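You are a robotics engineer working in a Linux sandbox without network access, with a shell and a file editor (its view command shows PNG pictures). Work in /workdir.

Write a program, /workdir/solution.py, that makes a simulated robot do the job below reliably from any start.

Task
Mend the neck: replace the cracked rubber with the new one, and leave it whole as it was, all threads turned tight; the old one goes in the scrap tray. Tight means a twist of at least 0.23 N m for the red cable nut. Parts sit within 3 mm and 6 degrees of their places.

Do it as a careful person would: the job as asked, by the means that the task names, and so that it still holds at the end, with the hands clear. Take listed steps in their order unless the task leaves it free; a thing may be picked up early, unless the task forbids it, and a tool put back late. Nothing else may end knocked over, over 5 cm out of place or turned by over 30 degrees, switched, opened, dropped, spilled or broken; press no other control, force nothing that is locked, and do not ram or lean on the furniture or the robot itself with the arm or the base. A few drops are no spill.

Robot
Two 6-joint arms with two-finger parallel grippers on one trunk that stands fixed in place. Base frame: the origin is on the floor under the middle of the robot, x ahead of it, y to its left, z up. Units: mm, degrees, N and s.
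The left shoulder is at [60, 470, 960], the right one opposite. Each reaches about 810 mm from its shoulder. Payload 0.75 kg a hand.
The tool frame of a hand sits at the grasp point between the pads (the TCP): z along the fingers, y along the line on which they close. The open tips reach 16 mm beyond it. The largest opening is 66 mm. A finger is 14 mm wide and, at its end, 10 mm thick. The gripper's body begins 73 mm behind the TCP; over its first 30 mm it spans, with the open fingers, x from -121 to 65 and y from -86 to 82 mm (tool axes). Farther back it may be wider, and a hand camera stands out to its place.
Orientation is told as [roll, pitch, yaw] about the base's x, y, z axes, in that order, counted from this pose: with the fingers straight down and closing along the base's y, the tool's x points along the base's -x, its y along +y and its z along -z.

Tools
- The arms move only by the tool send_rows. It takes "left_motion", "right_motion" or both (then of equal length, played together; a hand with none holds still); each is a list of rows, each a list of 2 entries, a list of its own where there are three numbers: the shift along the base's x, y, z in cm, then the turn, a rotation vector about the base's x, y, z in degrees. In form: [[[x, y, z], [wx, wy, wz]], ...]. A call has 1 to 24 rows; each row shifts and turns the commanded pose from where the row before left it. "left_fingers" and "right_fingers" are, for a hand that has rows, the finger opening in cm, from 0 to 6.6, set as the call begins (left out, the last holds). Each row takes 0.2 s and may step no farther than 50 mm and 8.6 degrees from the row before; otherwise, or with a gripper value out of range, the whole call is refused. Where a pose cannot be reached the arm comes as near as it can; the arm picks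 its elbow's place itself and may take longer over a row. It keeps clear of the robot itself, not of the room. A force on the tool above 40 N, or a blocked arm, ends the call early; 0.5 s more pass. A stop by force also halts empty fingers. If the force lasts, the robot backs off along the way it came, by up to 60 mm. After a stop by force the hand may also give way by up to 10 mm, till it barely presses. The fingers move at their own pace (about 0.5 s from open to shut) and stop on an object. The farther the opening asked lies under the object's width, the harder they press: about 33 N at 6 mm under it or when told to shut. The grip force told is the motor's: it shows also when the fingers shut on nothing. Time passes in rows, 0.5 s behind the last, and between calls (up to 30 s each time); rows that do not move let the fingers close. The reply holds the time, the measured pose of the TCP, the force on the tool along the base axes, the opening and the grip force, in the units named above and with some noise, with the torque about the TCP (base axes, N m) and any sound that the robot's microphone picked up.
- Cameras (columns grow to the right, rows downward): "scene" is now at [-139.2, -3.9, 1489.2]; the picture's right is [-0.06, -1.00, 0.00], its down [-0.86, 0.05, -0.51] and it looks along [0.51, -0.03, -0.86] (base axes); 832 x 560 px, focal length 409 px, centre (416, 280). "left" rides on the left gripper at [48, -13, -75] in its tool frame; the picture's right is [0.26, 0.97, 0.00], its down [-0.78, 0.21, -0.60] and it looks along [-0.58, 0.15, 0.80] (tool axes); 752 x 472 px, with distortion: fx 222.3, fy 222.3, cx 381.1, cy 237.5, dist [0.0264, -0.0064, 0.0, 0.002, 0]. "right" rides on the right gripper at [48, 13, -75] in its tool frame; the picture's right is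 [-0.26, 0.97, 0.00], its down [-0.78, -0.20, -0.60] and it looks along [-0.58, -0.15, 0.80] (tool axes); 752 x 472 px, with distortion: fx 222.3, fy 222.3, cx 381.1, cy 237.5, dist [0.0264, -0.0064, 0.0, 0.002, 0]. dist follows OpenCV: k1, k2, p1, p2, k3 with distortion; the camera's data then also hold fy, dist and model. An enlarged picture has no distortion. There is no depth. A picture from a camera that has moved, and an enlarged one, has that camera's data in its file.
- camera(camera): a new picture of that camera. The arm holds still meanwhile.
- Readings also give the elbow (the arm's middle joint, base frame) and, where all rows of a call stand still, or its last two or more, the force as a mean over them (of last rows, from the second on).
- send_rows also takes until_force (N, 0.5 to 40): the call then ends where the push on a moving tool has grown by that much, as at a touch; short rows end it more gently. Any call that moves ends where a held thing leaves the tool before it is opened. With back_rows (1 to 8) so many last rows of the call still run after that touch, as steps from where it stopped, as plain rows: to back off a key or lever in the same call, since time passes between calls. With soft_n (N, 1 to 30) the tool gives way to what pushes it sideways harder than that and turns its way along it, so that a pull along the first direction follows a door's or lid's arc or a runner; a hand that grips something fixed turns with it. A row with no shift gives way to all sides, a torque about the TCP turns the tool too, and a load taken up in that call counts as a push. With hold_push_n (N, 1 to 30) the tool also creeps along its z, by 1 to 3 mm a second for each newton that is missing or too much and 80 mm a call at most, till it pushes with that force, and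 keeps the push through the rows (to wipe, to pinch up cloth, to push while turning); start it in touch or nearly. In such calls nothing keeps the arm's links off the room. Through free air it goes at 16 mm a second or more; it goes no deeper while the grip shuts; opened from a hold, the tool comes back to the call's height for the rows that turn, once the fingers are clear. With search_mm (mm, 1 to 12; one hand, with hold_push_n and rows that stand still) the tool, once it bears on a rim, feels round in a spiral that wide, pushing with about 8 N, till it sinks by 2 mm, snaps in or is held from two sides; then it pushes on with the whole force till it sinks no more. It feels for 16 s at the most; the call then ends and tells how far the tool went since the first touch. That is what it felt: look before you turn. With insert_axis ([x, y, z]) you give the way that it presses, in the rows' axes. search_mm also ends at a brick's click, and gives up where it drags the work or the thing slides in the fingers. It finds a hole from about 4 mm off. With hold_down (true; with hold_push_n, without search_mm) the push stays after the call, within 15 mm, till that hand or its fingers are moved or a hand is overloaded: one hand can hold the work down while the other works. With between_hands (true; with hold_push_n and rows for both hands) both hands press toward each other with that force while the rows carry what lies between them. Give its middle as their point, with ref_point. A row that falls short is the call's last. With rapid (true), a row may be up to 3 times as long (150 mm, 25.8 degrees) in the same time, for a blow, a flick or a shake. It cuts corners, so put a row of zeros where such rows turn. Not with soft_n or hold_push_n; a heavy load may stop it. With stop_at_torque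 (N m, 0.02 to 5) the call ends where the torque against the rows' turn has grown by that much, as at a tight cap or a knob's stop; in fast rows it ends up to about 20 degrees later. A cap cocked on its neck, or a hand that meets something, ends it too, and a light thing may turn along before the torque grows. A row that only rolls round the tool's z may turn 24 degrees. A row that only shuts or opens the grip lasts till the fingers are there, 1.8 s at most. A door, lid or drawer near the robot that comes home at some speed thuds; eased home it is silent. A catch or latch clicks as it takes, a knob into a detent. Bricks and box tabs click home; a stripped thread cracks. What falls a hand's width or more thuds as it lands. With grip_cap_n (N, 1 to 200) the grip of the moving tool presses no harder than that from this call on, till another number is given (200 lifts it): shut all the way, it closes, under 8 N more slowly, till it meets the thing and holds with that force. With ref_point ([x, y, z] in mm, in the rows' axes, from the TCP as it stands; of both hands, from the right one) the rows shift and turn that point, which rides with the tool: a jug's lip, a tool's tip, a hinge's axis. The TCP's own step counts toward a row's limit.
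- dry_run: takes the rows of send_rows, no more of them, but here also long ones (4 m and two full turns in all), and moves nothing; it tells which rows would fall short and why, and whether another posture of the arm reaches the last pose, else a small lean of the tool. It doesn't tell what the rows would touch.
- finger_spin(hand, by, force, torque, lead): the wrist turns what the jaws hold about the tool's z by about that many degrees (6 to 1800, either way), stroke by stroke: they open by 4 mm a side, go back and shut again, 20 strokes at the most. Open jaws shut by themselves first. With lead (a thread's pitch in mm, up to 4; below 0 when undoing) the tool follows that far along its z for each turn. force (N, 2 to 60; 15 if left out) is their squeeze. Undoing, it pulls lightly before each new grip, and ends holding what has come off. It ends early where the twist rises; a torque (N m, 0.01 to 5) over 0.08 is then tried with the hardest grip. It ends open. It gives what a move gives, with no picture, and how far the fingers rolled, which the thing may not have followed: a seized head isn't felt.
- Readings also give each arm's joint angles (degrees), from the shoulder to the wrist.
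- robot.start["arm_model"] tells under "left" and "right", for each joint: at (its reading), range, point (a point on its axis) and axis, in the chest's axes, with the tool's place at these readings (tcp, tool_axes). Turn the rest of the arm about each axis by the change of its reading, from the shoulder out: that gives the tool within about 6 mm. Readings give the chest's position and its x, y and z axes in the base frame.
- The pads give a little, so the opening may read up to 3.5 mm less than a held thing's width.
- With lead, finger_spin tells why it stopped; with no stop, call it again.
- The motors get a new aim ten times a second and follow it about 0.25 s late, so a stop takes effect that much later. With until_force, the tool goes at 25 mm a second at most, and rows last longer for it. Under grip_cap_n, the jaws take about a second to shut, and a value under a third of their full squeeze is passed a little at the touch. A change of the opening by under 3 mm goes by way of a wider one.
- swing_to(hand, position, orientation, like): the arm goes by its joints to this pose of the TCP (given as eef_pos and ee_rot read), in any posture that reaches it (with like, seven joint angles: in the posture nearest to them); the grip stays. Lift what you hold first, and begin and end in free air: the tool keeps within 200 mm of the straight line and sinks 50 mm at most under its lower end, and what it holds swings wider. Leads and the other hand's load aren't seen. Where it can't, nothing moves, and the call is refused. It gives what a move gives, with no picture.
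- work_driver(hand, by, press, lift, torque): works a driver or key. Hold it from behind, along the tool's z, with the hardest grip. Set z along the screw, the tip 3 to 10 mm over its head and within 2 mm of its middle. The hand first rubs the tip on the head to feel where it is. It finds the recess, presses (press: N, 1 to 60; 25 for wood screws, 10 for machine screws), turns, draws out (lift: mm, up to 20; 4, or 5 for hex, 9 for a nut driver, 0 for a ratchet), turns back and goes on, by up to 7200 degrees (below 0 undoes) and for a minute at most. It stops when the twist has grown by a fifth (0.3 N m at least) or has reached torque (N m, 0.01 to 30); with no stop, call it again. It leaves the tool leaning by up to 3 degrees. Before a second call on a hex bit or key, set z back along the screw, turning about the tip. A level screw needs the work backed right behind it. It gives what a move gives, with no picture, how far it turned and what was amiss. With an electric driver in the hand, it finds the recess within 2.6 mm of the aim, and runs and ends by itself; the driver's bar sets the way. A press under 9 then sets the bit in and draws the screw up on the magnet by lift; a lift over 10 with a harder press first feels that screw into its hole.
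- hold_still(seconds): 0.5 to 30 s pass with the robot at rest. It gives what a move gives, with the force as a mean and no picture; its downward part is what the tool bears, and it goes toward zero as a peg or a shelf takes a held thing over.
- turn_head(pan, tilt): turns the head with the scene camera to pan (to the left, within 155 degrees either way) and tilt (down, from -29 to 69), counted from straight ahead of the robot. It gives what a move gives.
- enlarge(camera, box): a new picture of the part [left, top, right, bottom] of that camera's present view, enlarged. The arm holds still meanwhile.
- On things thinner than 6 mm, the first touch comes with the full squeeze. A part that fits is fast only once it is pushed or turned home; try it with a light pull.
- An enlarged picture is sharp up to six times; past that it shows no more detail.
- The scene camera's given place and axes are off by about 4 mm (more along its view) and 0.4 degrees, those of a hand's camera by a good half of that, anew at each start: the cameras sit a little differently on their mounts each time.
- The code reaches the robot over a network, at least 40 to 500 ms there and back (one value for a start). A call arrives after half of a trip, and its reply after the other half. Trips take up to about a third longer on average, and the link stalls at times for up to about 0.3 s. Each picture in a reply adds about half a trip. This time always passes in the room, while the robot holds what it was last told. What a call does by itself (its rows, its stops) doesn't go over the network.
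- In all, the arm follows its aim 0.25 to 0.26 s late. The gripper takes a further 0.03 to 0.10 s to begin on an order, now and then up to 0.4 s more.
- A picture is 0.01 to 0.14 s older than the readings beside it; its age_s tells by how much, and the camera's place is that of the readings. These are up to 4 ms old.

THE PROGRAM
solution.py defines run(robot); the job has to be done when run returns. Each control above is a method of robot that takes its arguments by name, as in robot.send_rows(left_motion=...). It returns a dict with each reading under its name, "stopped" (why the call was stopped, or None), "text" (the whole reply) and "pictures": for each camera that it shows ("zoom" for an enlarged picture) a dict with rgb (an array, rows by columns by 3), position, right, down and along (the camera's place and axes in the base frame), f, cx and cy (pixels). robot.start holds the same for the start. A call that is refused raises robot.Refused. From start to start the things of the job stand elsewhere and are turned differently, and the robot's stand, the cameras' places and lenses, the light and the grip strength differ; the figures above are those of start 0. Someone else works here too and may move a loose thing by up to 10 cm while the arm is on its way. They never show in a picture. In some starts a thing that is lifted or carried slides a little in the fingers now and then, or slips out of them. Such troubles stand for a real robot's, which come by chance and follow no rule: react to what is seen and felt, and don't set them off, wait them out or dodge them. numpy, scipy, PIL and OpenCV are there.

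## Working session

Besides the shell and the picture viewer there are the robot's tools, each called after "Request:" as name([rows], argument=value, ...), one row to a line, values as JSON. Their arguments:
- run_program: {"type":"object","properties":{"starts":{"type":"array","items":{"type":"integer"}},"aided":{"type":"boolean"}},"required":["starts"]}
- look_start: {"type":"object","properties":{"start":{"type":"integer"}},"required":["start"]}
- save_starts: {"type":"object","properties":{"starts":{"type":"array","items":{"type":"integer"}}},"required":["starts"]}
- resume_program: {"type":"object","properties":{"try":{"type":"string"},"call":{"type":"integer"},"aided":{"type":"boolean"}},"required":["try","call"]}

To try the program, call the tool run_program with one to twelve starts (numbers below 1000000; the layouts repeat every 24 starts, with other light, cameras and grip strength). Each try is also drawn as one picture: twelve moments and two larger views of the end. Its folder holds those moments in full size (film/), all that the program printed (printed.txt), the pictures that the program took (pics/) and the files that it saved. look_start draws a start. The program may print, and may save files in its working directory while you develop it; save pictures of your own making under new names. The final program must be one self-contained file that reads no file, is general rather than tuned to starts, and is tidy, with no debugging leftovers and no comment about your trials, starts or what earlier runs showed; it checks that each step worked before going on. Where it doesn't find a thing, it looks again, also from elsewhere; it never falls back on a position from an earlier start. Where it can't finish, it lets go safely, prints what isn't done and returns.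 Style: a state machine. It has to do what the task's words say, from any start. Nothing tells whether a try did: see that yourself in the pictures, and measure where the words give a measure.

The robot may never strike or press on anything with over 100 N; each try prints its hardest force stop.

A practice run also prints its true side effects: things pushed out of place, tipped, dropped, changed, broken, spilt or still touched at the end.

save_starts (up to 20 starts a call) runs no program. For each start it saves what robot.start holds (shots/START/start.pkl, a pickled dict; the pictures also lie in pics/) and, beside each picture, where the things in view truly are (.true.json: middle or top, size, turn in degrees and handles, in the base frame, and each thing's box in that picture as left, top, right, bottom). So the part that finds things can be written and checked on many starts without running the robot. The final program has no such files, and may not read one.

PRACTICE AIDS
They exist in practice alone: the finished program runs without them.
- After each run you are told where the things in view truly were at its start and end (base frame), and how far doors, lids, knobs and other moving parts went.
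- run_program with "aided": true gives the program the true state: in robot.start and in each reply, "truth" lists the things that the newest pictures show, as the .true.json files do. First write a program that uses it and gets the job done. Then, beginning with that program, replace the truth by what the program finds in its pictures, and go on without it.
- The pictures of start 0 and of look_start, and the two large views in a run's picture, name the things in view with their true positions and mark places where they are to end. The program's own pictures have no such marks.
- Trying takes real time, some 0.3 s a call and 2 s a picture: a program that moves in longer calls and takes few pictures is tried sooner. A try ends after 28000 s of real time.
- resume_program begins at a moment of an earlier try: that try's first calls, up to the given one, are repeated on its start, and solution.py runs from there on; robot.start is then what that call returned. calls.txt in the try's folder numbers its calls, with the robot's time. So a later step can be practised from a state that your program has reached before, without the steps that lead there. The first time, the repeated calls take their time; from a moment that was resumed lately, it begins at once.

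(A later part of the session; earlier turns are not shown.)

Request:
run_program(starts=[49,51,53,55,58,61,65,68], aided=true)

```text
start 49: the program ran to its end; ended at 846 s after 336 calls; force stops 0; side effects: neck disc3 is still touched; picture: runs/026_start49/film.png
truly, at the start (base frame, mm): rubber middle [435.0, 73.0, 780.0], turned -90.0 degrees; neck disc middle [435.0, 73.0, 792.0], turned -90.0 degrees; rubber middle [435.0, 73.0, 805.0], turned -90.0 degrees; neck disc middle [435.0, 73.0, 817.0], turned -90.0 degrees; rubber middle [307.0, 39.0, 748.0], turned 131.0 degrees; neck disc middle [435.0, 73.0, 842.0], turned -90.0 degrees; rubber middle [435.0, 73.0, 855.0], turned -90.0 degrees; blue head plate middle [435.0, 73.0, 869.0], turned -90.0 degrees; cable bushing middle [435.0, 73.0, 882.0], turned -90.0 degrees; red cable nut middle [435.0, 73.0, 897.0], turned -90.0 degrees; cracked rubber middle [435.0, 73.0, 830.0], turned -90.0 degrees; neck scrap top [475.0, -72.0, 744.0], turned -90.0 degrees; scrap tray middle [475.0, -72.0, 752.0], turned -90.0 degrees; brown mailer right inner wall middle [329.0, 390.0, 741.0], turned to -0.0 degrees (shut 90.0, open 0.0); load cell middle [469.0, 373.0, 758.0], turned -90.0 degrees; brown mailer right wall top middle [329.0, 417.0, 741.0], turned to -0.0 degrees (shut 90.0, open 0.0)
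truly, at the end (base frame, mm): neck disc middle [435.0, 73.0, 792.0], turned -90.0 degrees; neck disc middle [435.0, 73.0, 817.0], turned -90.0 degrees; rubber middle [435.0, 72.0, 830.0], turned 174.0 degrees; neck disc middle [93.0, -69.0, 144.0], turned -96.0 degrees; rubber middle [313.0, 161.0, 748.0], turned -94.0 degrees; blue head plate middle [385.0, 209.0, 746.0], turned -81.0 degrees; cable bushing middle [452.0, 221.0, 747.0], turned -75.0 degrees; red cable nut middle [502.0, 201.0, 748.0], turned -167.0 degrees; cracked rubber middle [482.0, -65.0, 752.0], turned -89.0 degrees; neck scrap top [477.0, -75.0, 744.0], turned -90.0 degrees; brown mailer right front ear middle [262.0, 454.0, 741.0], turned to -0.0 degrees (shut 90.0, open 0.0); brown mailer right inner wall middle [329.0, 390.0, 741.0], turned to -0.0 degrees (shut 90.0, open 0.0); brown mailer right wall top middle [329.0, 417.0, 741.0], turned to -0.0 degrees (shut 90.0, open 0.0); brown mailer right outer wall middle [329.0, 445.0, 741.0], turned to -0.0 degrees (shut 90.0, open 0.0); brown mailer front wall middle [261.0, 543.0, 741.0], turned to 0.0 degrees (shut 90.0, open 0.0); brown mailer right back ear middle [396.0, 454.0, 741.0], turned to 0.0 degrees (shut 90.0, open 0.0)
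truly, parts that move: brown mailer right inner wall turns from 90 (shut) to 0 (open) degrees: -0 at the start, -0 to -0 on the way, -0 at the end; brown mailer right wall top turns from 90 (shut) to 0 (open) degrees: -0 at the start, -0 to -0 on the way, -0 at the end; brown mailer right front ear turns from 90 (shut) to 0 (open) degrees: -0 at the start, -0 to -0 on the way, -0 at the end; brown mailer right outer wall turns from 90 (shut) to 0 (open) degrees: -0 at the start, -0 to -0 on the way, -0 at the end; brown mailer right lid wing turns from 90 (shut) to 0 (open) degrees: 0 at the start, 0 to 0 on the way, 0 at the end; brown mailer right back ear turns from 90 (shut) to 0 (open) degrees: 0 at the start, 0 to 0 on the way, 0 at the end; brown mailer front wall turns from 90 (shut) to 0 (open) degrees: 0 at the start, 0 to 0 on the way, 0 at the end
331 t815 == give_up
336 t846 Not done: the neck is not whole with the new rubber; the nut is not tight

start 51: the program ran to its end; ended at 870 s after 439 calls; force stops 0; side effects: none; picture: runs/026_start51/film.png
truly, at the start (base frame, mm): rubber middle [485.0, 73.0, 780.0], turned -90.0 degrees; neck disc middle [485.0, 73.0, 792.0], turned -90.0 degrees; rubber middle [485.0, 73.0, 805.0], turned -90.0 degrees; neck disc middle [485.0, 73.0, 817.0], turned -90.0 degrees; rubber middle [368.0, 256.0, 748.0], turned 126.0 degrees; neck disc middle [485.0, 73.0, 842.0], turned -90.0 degrees; rubber middle [485.0, 73.0, 855.0], turned -90.0 degrees; blue head plate middle [485.0, 73.0, 869.0], turned -90.0 degrees; cable bushing middle [485.0, 73.0, 882.0], turned -90.0 degrees; red cable nut middle [485.0, 73.0, 897.0], turned -90.0 degrees; cracked rubber middle [485.0, 73.0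, 830.0], turned -90.0 degrees; neck scrap top [525.0, -72.0, 744.0], turned -90.0 degrees; scrap tray middle [525.0, -72.0, 752.0], turned -90.0 degrees
truly, at the end (base frame, mm): rubber middle [485.0, 73.0, 780.0], turned -90.0 degrees; neck disc middle [485.0, 73.0, 792.0], turned -90.0 degrees; rubber middle [485.0, 73.0, 805.0], turned -90.0 degrees; neck disc middle [485.0, 73.0, 817.0], turned -90.0 degrees; rubber middle [485.0, 73.0, 829.0], turned 118.0 degrees; neck disc middle [485.0, 72.0, 842.0], turned -89.0 degrees; rubber middle [486.0, 73.0, 854.0], turned -89.0 degrees; blue head plate middle [486.0, 73.0, 868.0], turned -91.0 degrees; cable bushing middle [486.0, 73.0, 881.0], turned -90.0 degrees; red cable nut middle [485.0, 73.0, 897.0], turned -56.0 degrees; cracked rubber middle [525.0, -69.0, 752.0], turned -115.0 degrees; neck scrap top [525.0, -72.0, 744.0], turned -90.0 degrees; scrap tray middle [525.0, -72.0, 752.0], turned -90.0 degrees; leaflet middle [766.0, 91.0, 873.0], turned -84.0 degrees; load cell middle [519.0, 373.0, 758.0], turned -90.0 degrees; brown mailer right inner wall middle [379.0, 390.0, 741.0], turned to -0.0 degrees (shut 90.0, open 0.0)
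truly, parts that move: brown mailer right front ear turns from 90 (shut) to 0 (open) degrees: -0 at the start, -0 to -0 on the way, -0 at the end; brown mailer right inner wall turns from 90 (shut) to 0 (open) degrees: -0 at the start, -0 to -0 on the way, -0 at the end; brown mailer right wall top turns from 90 (shut) to 0 (open) degrees: -0 at the start, -0 to -0 on the way, -0 at the end; brown mailer right outer wall turns from 90 (shut) to 0 (open) degrees: -0 at the start, -0 to -0 on the way, -0 at the end; brown mailer right back ear turns from 90 (shut) to 0 (open) degrees: 0 at the start, 0 to 0 on the way, 0 at the end
432 t856 PROBE 0.28 False 23 [-103.0] [-80.0] -0.17
437 t866 PROBE 0.35 False 23 [-80.0] [-57.0] -0.18

start 53: the program ran to its end; ended at 753 s after 391 calls; force stops 0; side effects: none; picture: runs/026_start53/film.png
truly, at the start (base frame, mm): rubber middle [485.0, 123.0, 780.0], turned -90.0 degrees; neck disc middle [485.0, 123.0, 792.0], turned -90.0 degrees; rubber middle [485.0, 123.0, 805.0], turned -90.0 degrees; neck disc middle [485.0, 123.0, 817.0], turned -90.0 degrees; rubber middle [418.0, 250.0, 748.0], turned 162.0 degrees; neck disc middle [485.0, 123.0, 842.0], turned -90.0 degrees; rubber middle [485.0, 123.0, 855.0], turned -90.0 degrees; blue head plate middle [485.0, 123.0, 869.0], turned -90.0 degrees; cable bushing middle [485.0, 123.0, 882.0], turned -90.0 degrees; red cable nut middle [485.0, 123.0, 897.0], turned -90.0 degrees; cracked rubber middle [485.0, 123.0, 830.0], turned -90.0 degrees; neck scrap top [525.0, -22.0, 744.0], turned -90.0 degrees; scrap tray middle [525.0, -22.0, 752.0], turned -90.0 degrees; brown mailer right inner wall middle [379.0, 440.0, 741.0], turned to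 -0.0 degrees (shut 90.0, open 0.0)
truly, at the end (base frame, mm): rubber middle [485.0, 123.0, 780.0], turned -90.0 degrees; neck disc middle [485.0, 123.0, 792.0], turned -90.0 degrees; rubber middle [485.0, 123.0, 805.0], turned -90.0 degrees; neck disc middle [485.0, 123.0, 817.0], turned -90.0 degrees; rubber middle [485.0, 123.0, 830.0], turned 140.0 degrees; neck disc middle [486.0, 123.0, 842.0], turned -90.0 degrees; rubber middle [486.0, 122.0, 855.0], turned -89.0 degrees; blue head plate middle [486.0, 123.0, 869.0], turned -89.0 degrees; cable bushing middle [485.0, 123.0, 881.0], turned -90.0 degrees; red cable nut middle [485.0, 123.0, 897.0], turned 159.0 degrees; cracked rubber middle [526.0, -22.0, 752.0], turned -97.0 degrees; neck scrap top [525.0, -22.0, 744.0], turned -90.0 degrees; scrap tray middle [525.0, -22.0, 752.0], turned -90.0 degrees; leaflet middle [730.0, 150.0, 873.0], turned -86.0 degrees; load cell middle [519.0, 423.0, 758.0], turned -90.0 degrees; brown mailer right inner wall middle [379.0, 440.0, 741.0], turned to -0.0 degrees (shut 90.0, open 0.0)
truly, parts that move: brown mailer right inner wall turns from 90 (shut) to 0 (open) degrees: -0 at the start, -0 to -0 on the way, -0 at the end; brown mailer right front ear turns from 90 (shut) to 0 (open) degrees: -0 at the start, -0 to -0 on the way, -0 at the end; brown mailer right wall top turns from 90 (shut) to 0 (open) degrees: -0 at the start, -0 to -0 on the way, -0 at the end; brown mailer right outer wall turns from 90 (shut) to 0 (open) degrees: -0 at the start, -0 to -0 on the way, -0 at the end; brown mailer right back ear turns from 90 (shut) to 0 (open) degrees: 0 at the start, 0 to 0 on the way, 0 at the end
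384 t740 PROBE 0.28 False 24 [112.0] [136.0] -0.15
389 t750 PROBE 0.35 False 24 [136.0] [159.0] -0.12

start 55: the program ran to its end; ended at 871 s after 411 calls; force stops 0; side effects: none; picture: runs/026_start55/film.png
truly, at the start (base frame, mm): rubber middle [385.0, -27.0, 780.0], turned -90.0 degrees; neck disc middle [385.0, -27.0, 792.0], turned -90.0 degrees; rubber middle [385.0, -27.0, 805.0], turned -90.0 degrees; neck disc middle [385.0, -27.0, 817.0], turned -90.0 degrees; rubber middle [413.0, 95.0, 748.0], turned 48.0 degrees; neck disc middle [385.0, -27.0, 842.0], turned -90.0 degrees; rubber middle [385.0, -27.0, 855.0], turned -90.0 degrees; blue head plate middle [385.0, -27.0, 869.0], turned -90.0 degrees; cable bushing middle [385.0, -27.0, 882.0], turned -90.0 degrees; red cable nut middle [385.0, -27.0, 897.0], turned -90.0 degrees; cracked rubber middle [385.0, -27.0, 830.0], turned -90.0 degrees; neck scrap top [425.0, -172.0, 744.0], turned -90.0 degrees; scrap tray middle [425.0, -172.0, 752.0], turned -90.0 degrees; brown mailer right inner wall middle [279.0, 290.0, 741.0], turned to -0.0 degrees (shut 90.0, open 0.0); load cell middle [419.0, 273.0, 758.0], turned -90.0 degrees; brown mailer right wall top middle [279.0, 317.0, 741.0], turned to -0.0 degrees (shut 90.0, open 0.0)
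truly, at the end (base frame, mm): rubber middle [385.0, -27.0, 780.0], turned -90.0 degrees; neck disc middle [385.0, -27.0, 792.0], turned -90.0 degrees; rubber middle [385.0, -27.0, 805.0], turned -90.0 degrees; neck disc middle [385.0, -27.0, 817.0], turned -90.0 degrees; rubber middle [385.0, -28.0, 830.0], turned 23.0 degrees; neck disc middle [386.0, -27.0, 842.0], turned -90.0 degrees; rubber middle [385.0, -27.0, 854.0], turned -90.0 degrees; blue head plate middle [386.0, -27.0, 868.0], turned -139.0 degrees; cable bushing middle [386.0, -27.0, 881.0], turned -89.0 degrees; red cable nut middle [385.0, -27.0, 897.0], turned 158.0 degrees; cracked rubber middle [425.0, -171.0, 752.0], turned -105.0 degrees; neck scrap top [425.0, -172.0, 744.0], turned -90.0 degrees; scrap tray middle [425.0, -172.0, 752.0], turned -90.0 degrees; leaflet middle [648.0, -4.0, 873.0], turned -89.0 degrees; brown mailer middle [279.0, 443.0, 741.0], turned -90.0 degrees; brown mailer right front ear middle [212.0, 354.0, 741.0], turned to -0.0 degrees (shut 90.0, open 0.0)
truly, parts that move: brown mailer right inner wall turns from 90 (shut) to 0 (open) degrees: -0 at the start, -0 to -0 on the way, -0 at the end; brown mailer right wall top turns from 90 (shut) to 0 (open) degrees: -0 at the start, -0 to -0 on the way, -0 at the end; brown mailer right front ear turns from 90 (shut) to 0 (open) degrees: -0 at the start, -0 to -0 on the way, -0 at the end; brown mailer right outer wall turns from 90 (shut) to 0 (open) degrees: -0 at the start, -0 to -0 on the way, -0 at the end; brown mailer front wall turns from 90 (shut) to 0 (open) degrees: 0 at the start, 0 to 0 on the way, 0 at the end; brown mailer right lid wing turns from 90 (shut) to 0 (open) degrees: 0 at the start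, 0 to 0 on the way, 0 at the end; brown mailer right back ear turns from 90 (shut) to 0 (open) degrees: 0 at the start, 0 to 0 on the way, 0 at the end
404 t856 PROBE 0.28 False 24 [110.0] [134.0] -0.14
409 t868 PROBE 0.35 False 24 [134.0] [158.0] -0.1

start 58: the program ran to its end; ended at 850 s after 399 calls; force stops 0; side effects: none; picture: runs/026_start58/film.png
truly, at the start (base frame, mm): rubber middle [435.0, 123.0, 780.0], turned -90.0 degrees; neck disc middle [435.0, 123.0, 792.0], turned -90.0 degrees; rubber middle [435.0, 123.0, 805.0], turned -90.0 degrees; neck disc middle [435.0, 123.0, 817.0], turned -90.0 degrees; rubber middle [308.0, 92.0, 748.0], turned -55.0 degrees; neck disc middle [435.0, 123.0, 842.0], turned -90.0 degrees; rubber middle [435.0, 123.0, 855.0], turned -90.0 degrees; blue head plate middle [435.0, 123.0, 869.0], turned -90.0 degrees; cable bushing middle [435.0, 123.0, 882.0], turned -90.0 degrees; red cable nut middle [435.0, 123.0, 897.0], turned -90.0 degrees; cracked rubber middle [435.0, 123.0, 830.0], turned -90.0 degrees; neck scrap top [475.0, -22.0, 744.0], turned -90.0 degrees; scrap tray middle [475.0, -22.0, 752.0], turned -90.0 degrees; brown mailer right inner wall middle [329.0, 440.0, 741.0], turned to -0.0 degrees (shut 90.0, open 0.0)
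truly, at the end (base frame, mm): rubber middle [435.0, 123.0, 780.0], turned -90.0 degrees; neck disc middle [435.0, 123.0, 792.0], turned -90.0 degrees; rubber middle [435.0, 123.0, 805.0], turned -90.0 degrees; neck disc middle [435.0, 123.0, 817.0], turned -90.0 degrees; rubber middle [435.0, 122.0, 830.0], turned -71.0 degrees; neck disc middle [436.0, 123.0, 842.0], turned -90.0 degrees; rubber middle [436.0, 123.0, 855.0], turned -90.0 degrees; blue head plate middle [436.0, 123.0, 869.0], turned -89.0 degrees; cable bushing middle [436.0, 123.0, 881.0], turned -75.0 degrees; red cable nut middle [435.0, 123.0, 897.0], turned -12.0 degrees; cracked rubber middle [472.0, -22.0, 752.0], turned -97.0 degrees; neck scrap top [476.0, -23.0, 744.0], turned -90.0 degrees; scrap tray middle [476.0, -23.0, 752.0], turned -90.0 degrees; leaflet middle [679.0, 127.0, 873.0], turned -90.0 degrees; load cell middle [469.0, 423.0, 758.0], turned -90.0 degrees; brown mailer right inner wall middle [329.0, 440.0, 741.0], turned to -0.0 degrees (shut 90.0, open 0.0)
truly, parts that move: brown mailer right inner wall turns from 90 (shut) to 0 (open) degrees: -0 at the start, -0 to -0 on the way, -0 at the end; brown mailer right wall top turns from 90 (shut) to 0 (open) degrees: -0 at the start, -0 to -0 on the way, -0 at the end; brown mailer right front ear turns from 90 (shut) to 0 (open) degrees: -0 at the start, -0 to -0 on the way, -0 at the end; brown mailer right outer wall turns from 90 (shut) to 0 (open) degrees: -0 at the start, -0 to -0 on the way, -0 at the end; brown mailer right back ear turns from 90 (shut) to 0 (open) degrees: 0 at the start, 0 to 0 on the way, 0 at the end; brown mailer right lid wing turns from 90 (shut) to 0 (open) degrees: 0 at the start,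 0 to 0 on the way, 0 at the end
392 t835 PROBE 0.28 False 24 [-60.0] [-36.0] -0.12
397 t847 PROBE 0.35 False 24 [-36.0] [-12.0] -0.16

start 61: the program ran to its end; ended at 914 s after 474 calls; force stops 1, the hardest at 48 N; side effects: none; picture: runs/026_start61/film.png
truly, at the start (base frame, mm): rubber middle [435.0, 23.0, 780.0], turned -90.0 degrees; neck disc middle [435.0, 23.0, 792.0], turned -90.0 degrees; rubber middle [435.0, 23.0, 805.0], turned -90.0 degrees; neck disc middle [435.0, 23.0, 817.0], turned -90.0 degrees; rubber middle [581.0, -46.0, 748.0], turned 122.0 degrees; neck disc middle [435.0, 23.0, 842.0], turned -90.0 degrees; rubber middle [435.0, 23.0, 855.0], turned -90.0 degrees; blue head plate middle [435.0, 23.0, 869.0], turned -90.0 degrees; cable bushing middle [435.0, 23.0, 882.0], turned -90.0 degrees; red cable nut middle [435.0, 23.0, 897.0], turned -90.0 degrees; cracked rubber middle [435.0, 23.0, 830.0], turned -90.0 degrees; neck scrap top [376.0, 150.0, 744.0], turned -5.0 degrees; scrap tray middle [376.0, 150.0, 752.0], turned -5.0 degrees; brown mailer right inner wall middle [329.0, 340.0, 741.0], turned to -0.0 degrees (shut 90.0, open 0.0); brown mailer right wall top middle [329.0, 367.0, 741.0], turned to -0.0 degrees (shut 90.0, open 0.0); load cell middle [469.0, 323.0, 758.0], turned -90.0 degrees
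truly, at the end (base frame, mm): rubber middle [435.0, 23.0, 780.0], turned -90.0 degrees; neck disc middle [435.0, 23.0, 792.0], turned -90.0 degrees; rubber middle [435.0, 23.0, 805.0], turned -90.0 degrees; neck disc middle [435.0, 23.0, 817.0], turned -90.0 degrees; rubber middle [435.0, 23.0, 829.0], turned 135.0 degrees; neck disc middle [435.0, 22.0, 842.0], turned -89.0 degrees; rubber middle [436.0, 23.0, 854.0], turned -90.0 degrees; blue head plate middle [435.0, 22.0, 868.0], turned -89.0 degrees; cable bushing middle [435.0, 22.0, 881.0], turned -89.0 degrees; red cable nut middle [435.0, 23.0, 897.0], turned 8.0 degrees; cracked rubber middle [375.0, 148.0, 752.0], turned -86.0 degrees; neck scrap top [377.0, 149.0, 744.0], turned -5.0 degrees; scrap tray middle [377.0, 149.0, 752.0], turned -5.0 degrees; leaflet middle [745.0, 53.0, 873.0], turned -87.0 degrees; load cell middle [469.0, 323.0, 758.0], turned -90.0 degrees; brown mailer right inner wall middle [329.0, 340.0, 741.0], turned to -0.0 degrees (shut 90.0, open 0.0)
truly, parts that move: brown mailer right inner wall turns from 90 (shut) to 0 (open) degrees: -0 at the start, -0 to -0 on the way, -0 at the end; brown mailer right wall top turns from 90 (shut) to 0 (open) degrees: -0 at the start, -0 to -0 on the way, -0 at the end; brown mailer right front ear turns from 90 (shut) to 0 (open) degrees: -0 at the start, -0 to -0 on the way, -0 at the end; brown mailer right outer wall turns from 90 (shut) to 0 (open) degrees: -0 at the start, -0 to -0 on the way, -0 at the end; brown mailer right lid wing turns from 90 (shut) to 0 (open) degrees: 0 at the start, 0 to 0 on the way, 0 at the end; brown mailer front wall turns from 90 (shut) to 0 (open) degrees: 0 at the start, 0 to 0 on the way,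 0 at the end
467 t900 PROBE 0.28 False 23 [-36.0] [-15.0] -0.18
472 t911 PROBE 0.35 False 24 [-15.0] [8.0] -0.16

start 65: the program ran to its end; ended at 894 s after 429 calls; force stops 0; side effects: none; picture: runs/026_start65/film.png
truly, at the start (base frame, mm): rubber middle [385.0, -127.0, 780.0], turned -90.0 degrees; neck disc middle [385.0, -127.0, 792.0], turned -90.0 degrees; rubber middle [385.0, -127.0, 805.0], turned -90.0 degrees; neck disc middle [385.0, -127.0, 817.0], turned -90.0 degrees; rubber middle [495.0, -92.0, 748.0], turned 129.0 degrees; neck disc middle [385.0, -127.0, 842.0], turned -90.0 degrees; rubber middle [385.0, -127.0, 855.0], turned -90.0 degrees; blue head plate middle [385.0, -127.0, 869.0], turned -90.0 degrees; cable bushing middle [385.0, -127.0, 882.0], turned -90.0 degrees; red cable nut middle [385.0, -127.0, 897.0], turned -90.0 degrees; cracked rubber middle [385.0, -127.0, 830.0], turned -90.0 degrees; neck scrap top [425.0, -272.0, 744.0], turned -90.0 degrees; brown mailer right inner wall middle [279.0, 190.0, 741.0], turned to -0.0 degrees (shut 90.0, open 0.0); load cell middle [419.0, 173.0, 758.0], turned -90.0 degrees; brown mailer right wall top middle [279.0, 217.0, 741.0], turned to -0.0 degrees (shut 90.0, open 0.0); brown mailer right outer wall middle [279.0, 245.0, 741.0], turned to -0.0 degrees (shut 90.0, open 0.0)
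truly, at the end (base frame, mm): rubber middle [385.0, -127.0, 780.0], turned -90.0 degrees; neck disc middle [385.0, -127.0, 792.0], turned -90.0 degrees; rubber middle [385.0, -127.0, 805.0], turned -90.0 degrees; neck disc middle [385.0, -127.0, 817.0], turned -90.0 degrees; rubber middle [385.0, -127.0, 830.0], turned 44.0 degrees; neck disc middle [385.0, -127.0, 842.0], turned -90.0 degrees; rubber middle [385.0, -127.0, 854.0], turned -90.0 degrees; blue head plate middle [385.0, -127.0, 868.0], turned -96.0 degrees; cable bushing middle [386.0, -127.0, 881.0], turned -93.0 degrees; red cable nut middle [385.0, -127.0, 897.0], turned -8.0 degrees; cracked rubber middle [427.0, -269.0, 752.0], turned -114.0 degrees; neck scrap top [428.0, -271.0, 744.0], turned -90.0 degrees; scrap tray middle [428.0, -271.0, 752.0], turned -90.0 degrees; leaflet middle [687.0, -111.0, 873.0], turned -91.0 degrees; brown mailer left front ear middle [212.0, 431.0, 741.0], turned to -0.0 degrees (shut 90.0, open 0.0); brown mailer left outer wall middle [279.0, 441.0, 741.0], turned to -0.0 degrees (shut 90.0, open 0.0)
truly, parts that move: brown mailer right inner wall turns from 90 (shut) to 0 (open) degrees: -0 at the start, -0 to -0 on the way, -0 at the end; brown mailer right wall top turns from 90 (shut) to 0 (open) degrees: -0 at the start, -0 to -0 on the way, -0 at the end; brown mailer right outer wall turns from 90 (shut) to 0 (open) degrees: -0 at the start, -0 to -0 on the way, -0 at the end; brown mailer left front ear turns from 90 (shut) to 0 (open) degrees: -0 at the start, -0 to -0 on the way, -0 at the end; brown mailer left outer wall turns from 90 (shut) to 0 (open) degrees: -0 at the start, -0 to -0 on the way, -0 at the end; brown mailer front wall turns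 from 90 (shut) to 0 (open) degrees: 0 at the start, 0 to 0 on the way, 0 at the end; brown mailer right back ear turns from 90 (shut) to 0 (open) degrees: 0 at the start, 0 to 0 on the way, 0 at the end; brown mailer right lid wing turns from 90 (shut) to 0 (open) degrees: 0 at the start, 0 to 0 on the way, 0 at the end
422 t879 PROBE 0.28 False 24 [-54.0] [-30.0] -0.18
427 t890 PROBE 0.35 False 24 [-30.0] [-8.0] -0.14

start 68: the program ran to its end; ended at 820 s after 430 calls; force stops 0; side effects: none; picture: runs/026_start68/film.png
truly, at the start (base frame, mm): rubber middle [435.0, -77.0, 780.0], turned -90.0 degrees; neck disc middle [435.0, -77.0, 792.0], turned -90.0 degrees; rubber middle [435.0, -77.0, 805.0], turned -90.0 degrees; neck disc middle [435.0, -77.0, 817.0], turned -90.0 degrees; rubber middle [464.0, 112.0, 748.0], turned 131.0 degrees; neck disc middle [435.0, -77.0, 842.0], turned -90.0 degrees; rubber middle [435.0, -77.0, 855.0], turned -90.0 degrees; blue head plate middle [435.0, -77.0, 869.0], turned -90.0 degrees; cable bushing middle [435.0, -77.0, 882.0], turned -90.0 degrees; red cable nut middle [435.0, -77.0, 897.0], turned -90.0 degrees; cracked rubber middle [435.0, -77.0, 830.0], turned -90.0 degrees; neck scrap top [475.0, -222.0, 744.0], turned -90.0 degrees; scrap tray middle [475.0, -222.0, 752.0], turned -90.0 degrees; brown mailer right inner wall middle [329.0, 240.0, 741.0], turned to -0.0 degrees (shut 90.0, open 0.0); brown mailer right wall top middle [329.0, 267.0, 741.0], turned to -0.0 degrees (shut 90.0, open 0.0); load cell middle [469.0, 223.0, 758.0], turned -90.0 degrees
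truly, at the end (base frame, mm): rubber middle [435.0, -77.0, 780.0], turned -90.0 degrees; neck disc middle [435.0, -77.0, 792.0], turned -90.0 degrees; rubber middle [435.0, -77.0, 805.0], turned -90.0 degrees; neck disc middle [435.0, -77.0, 817.0], turned -90.0 degrees; rubber middle [436.0, -77.0, 830.0], turned 118.0 degrees; neck disc middle [435.0, -77.0, 842.0], turned -104.0 degrees; rubber middle [435.0, -77.0, 854.0], turned -89.0 degrees; blue head plate middle [435.0, -77.0, 868.0], turned -90.0 degrees; cable bushing middle [435.0, -77.0, 881.0], turned -120.0 degrees; red cable nut middle [435.0, -77.0, 897.0], turned -43.0 degrees; cracked rubber middle [477.0, -222.0, 752.0], turned -106.0 degrees; neck scrap top [477.0, -221.0, 744.0], turned -90.0 degrees; scrap tray middle [477.0, -221.0, 752.0], turned -90.0 degrees; leaflet middle [674.0, -55.0, 873.0], turned -93.0 degrees; brown mailer front wall middle [261.0, 393.0, 741.0], turned to 0.0 degrees (shut 90.0, open 0.0); brown mailer middle [329.0, 393.0, 741.0], turned -90.0 degrees
truly, parts that move: brown mailer right inner wall turns from 90 (shut) to 0 (open) degrees: -0 at the start, -0 to -0 on the way, -0 at the end; brown mailer right wall top turns from 90 (shut) to 0 (open) degrees: -0 at the start, -0 to -0 on the way, -0 at the end; brown mailer front wall turns from 90 (shut) to 0 (open) degrees: 0 at the start, 0 to 0 on the way, 0 at the end; brown mailer left front ear turns from 90 (shut) to 0 (open) degrees: -0 at the start, -0 to -0 on the way, -0 at the end; brown mailer right front ear turns from 90 (shut) to 0 (open) degrees: -0 at the start, -0 to -0 on the way, -0 at the end; brown mailer right outer wall turns from 90 (shut) to 0 (open) degrees: -0 at the start, -0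 to -0 on the way, -0 at the end; brown mailer right back ear turns from 90 (shut) to 0 (open) degrees: 0 at the start, 0 to 0 on the way, 0 at the end; brown mailer right lid wing turns from 90 (shut) to 0 (open) degrees: 0 at the start, 0 to 0 on the way, 0 at the end
423 t806 PROBE 0.28 False 24 [-90.0] [-67.0] -0.15
428 t817 PROBE 0.35 False 24 [-67.0] [-43.0] -0.11
```

```bash
cd /workdir && wc -l src/*.py && ls runs | tail -12
```

```text
  132 src/p1.py
  454 src/p2.py
  344 src/p3.py
  265 src/p4.py
  636 src/p5.py
 1831 total
025_start25
025_start27
025_start34
025_start35
026_start49
026_start51
026_start53
026_start55
026_start58
026_start61
026_start65
026_start68
```

```bash
cd /workdir && python3 dev/summ.py 026 2>&1 | head -80; grep PROBE runs/026_start*/log.txt | head -80
```

```text
026_start49 179.12 -0.04 False | 179.49 0.01 False
     191 t400 Setback in put_on: stopped in row 10 (left hand): the held thing left the tool [ -0.   1. 941.]  neck disc 
     211 t441 Setback in fetch: the neck disc is out of reach 
     236 t515 Setback in fetch: the neck disc is out of reach 
     263 t602 Setback in fetch: the neck disc is out of reach 
     285 t672 Setback in fetch: the neck disc is out of reach 
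     309 t746 Setback in fetch: the neck disc is out of reach 
     331 t815 Setback in fetch: the neck disc is out of reach 
     336 t846 Not done: the neck is not whole with the new rubber; the nut is not tight 
     tray moved at 158 [ 2. -3.  0.]
026_start51 -126.99 -0.22 True | -6.52 -0.07 True
026_start53 -131.56 -0.2 True | -23.5 -0.11 True
026_start55 -124.49 -0.21 True | -6.74 -0.02 True
     181 t388 Setback in put_on: the rubber does not sit in its place 
026_start58 -104.9 -0.22 True | -10.89 -0.06 True
026_start61 -70.43 -0.18 True | -6.53 -0.11 True
     196 t379 Setback in put_on: stopped in row 8 (right hand): the force on the tool passed its limit at 48 N (the readings  
     270 t538 Setback in put_on: the head plate missed the rod 
026_start65 -124.02 -0.2 True | -7.46 -0.06 True
     243 t504 Setback in fetch: stopped in row 11 (right hand): the held thing left the tool [-22. 162. 852.]  head plate 
     tray moved at 161 [3. 1. 0.]
026_start68 -113.88 -0.17 True | -18.49 -0.09 True
     tray moved at 163 [2. 1. 0.]
runs/026_start51/log.txt:412 t819 PROBE 0.8 False -56 [-127.0] [-127.0] 0.43
runs/026_start51/log.txt:416 t825 PROBE 0.12 True 1 [-127.0] [-127.0] 0.05
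runs/026_start51/log.txt:421 t832 PROBE 0.18 True 1 [-127.0] [-126.0] 0.02
runs/026_start51/log.txt:427 t844 PROBE 0.23 False 23 [-126.0] [-103.0] -0.16
runs/026_start51/log.txt:432 t856 PROBE 0.28 False 23 [-103.0] [-80.0] -0.17
runs/026_start51/log.txt:437 t866 PROBE 0.35 False 23 [-80.0] [-57.0] -0.18
runs/026_start53/log.txt:364 t702 PROBE 0.8 False -59 [67.0] [67.0] 0.22
runs/026_start53/log.txt:368 t707 PROBE 0.12 True 1 [67.0] [67.0] 0.07
runs/026_start53/log.txt:374 t718 PROBE 0.18 False 24 [67.0] [89.0] -0.16
runs/026_start53/log.txt:379 t729 PROBE 0.23 False 24 [89.0] [112.0] -0.2
runs/026_start53/log.txt:384 t740 PROBE 0.28 False 24 [112.0] [136.0] -0.15
runs/026_start53/log.txt:389 t750 PROBE 0.35 False 24 [136.0] [159.0] -0.12
runs/026_start55/log.txt:383 t812 PROBE 0.8 False -58 [63.0] [63.0] 0.34
runs/026_start55/log.txt:388 t819 PROBE 0.12 True 0 [63.0] [63.0] 0.05
runs/026_start55/log.txt:394 t832 PROBE 0.18 False 23 [63.0] [86.0] -0.21
runs/026_start55/log.txt:399 t844 PROBE 0.23 False 24 [87.0] [110.0] -0.2
runs/026_start55/log.txt:404 t856 PROBE 0.28 False 24 [110.0] [134.0] -0.14
runs/026_start55/log.txt:409 t868 PROBE 0.35 False 24 [134.0] [158.0] -0.1
runs/026_start58/log.txt:372 t792 PROBE 0.8 False -57 [-107.0] [-107.0] 0.45
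runs/026_start58/log.txt:376 t799 PROBE 0.12 True 0 [-107.0] [-107.0] 0.04
runs/026_start58/log.txt:382 t812 PROBE 0.18 False 23 [-107.0] [-83.0] -0.2
runs/026_start58/log.txt:387 t824 PROBE 0.23 False 23 [-83.0] [-60.0] -0.18
runs/026_start58/log.txt:392 t835 PROBE 0.28 False 24 [-60.0] [-36.0] -0.12
runs/026_start58/log.txt:397 t847 PROBE 0.35 False 24 [-36.0] [-12.0] -0.16
runs/026_start61/log.txt:443 t858 PROBE 0.8 False -58 [-60.0] [-60.0] 0.3
runs/026_start61/log.txt:449 t867 PROBE 0.12 True 1 [-60.0] [-59.0] 0.07
runs/026_start61/log.txt:455 t874 PROBE 0.18 True 2 [-59.0] [-58.0] 0.04
runs/026_start61/log.txt:462 t888 PROBE 0.23 False 23 [-58.0] [-36.0] -0.18
runs/026_start61/log.txt:467 t900 PROBE 0.28 False 23 [-36.0] [-15.0] -0.18
runs/026_start61/log.txt:472 t911 PROBE 0.35 False 24 [-15.0] [8.0] -0.16
runs/026_start65/log.txt:402 t839 PROBE 0.8 False -56 [-84.0] [-84.0] 0.49
runs/026_start65/log.txt:406 t844 PROBE 0.12 True 1 [-84.0] [-83.0] 0.06
runs/026_start65/log.txt:411 t853 PROBE 0.18 True 7 [-83.0] [-77.0] 0.14
runs/026_start65/log.txt:417 t867 PROBE 0.23 False 24 [-77.0] [-55.0] -0.21
runs/026_start65/log.txt:422 t879 PROBE 0.28 False 24 [-54.0] [-30.0] -0.18
runs/026_start65/log.txt:427 t890 PROBE 0.35 False 24 [-30.0] [-8.0] -0.14
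runs/026_start68/log.txt:402 t770 PROBE 0.8 False -58 [-115.0] [-115.0] 0.21
runs/026_start68/log.txt:406 t776 PROBE 0.12 True 1 [-115.0] [-114.0] 0.06
runs/026_start68/log.txt:412 t783 PROBE 0.18 True 1 [-114.0] [-113.0] 0.09
runs/026_start68/log.txt:418 t794 PROBE 0.23 False 24 [-113.0] [-90.0] -0.2
runs/026_start68/log.txt:423 t806 PROBE 0.28 False 24 [-90.0] [-67.0] -0.15
runs/026_start68/log.txt:428 t817 PROBE 0.35 False 24 [-67.0] [-43.0] -0.11
```

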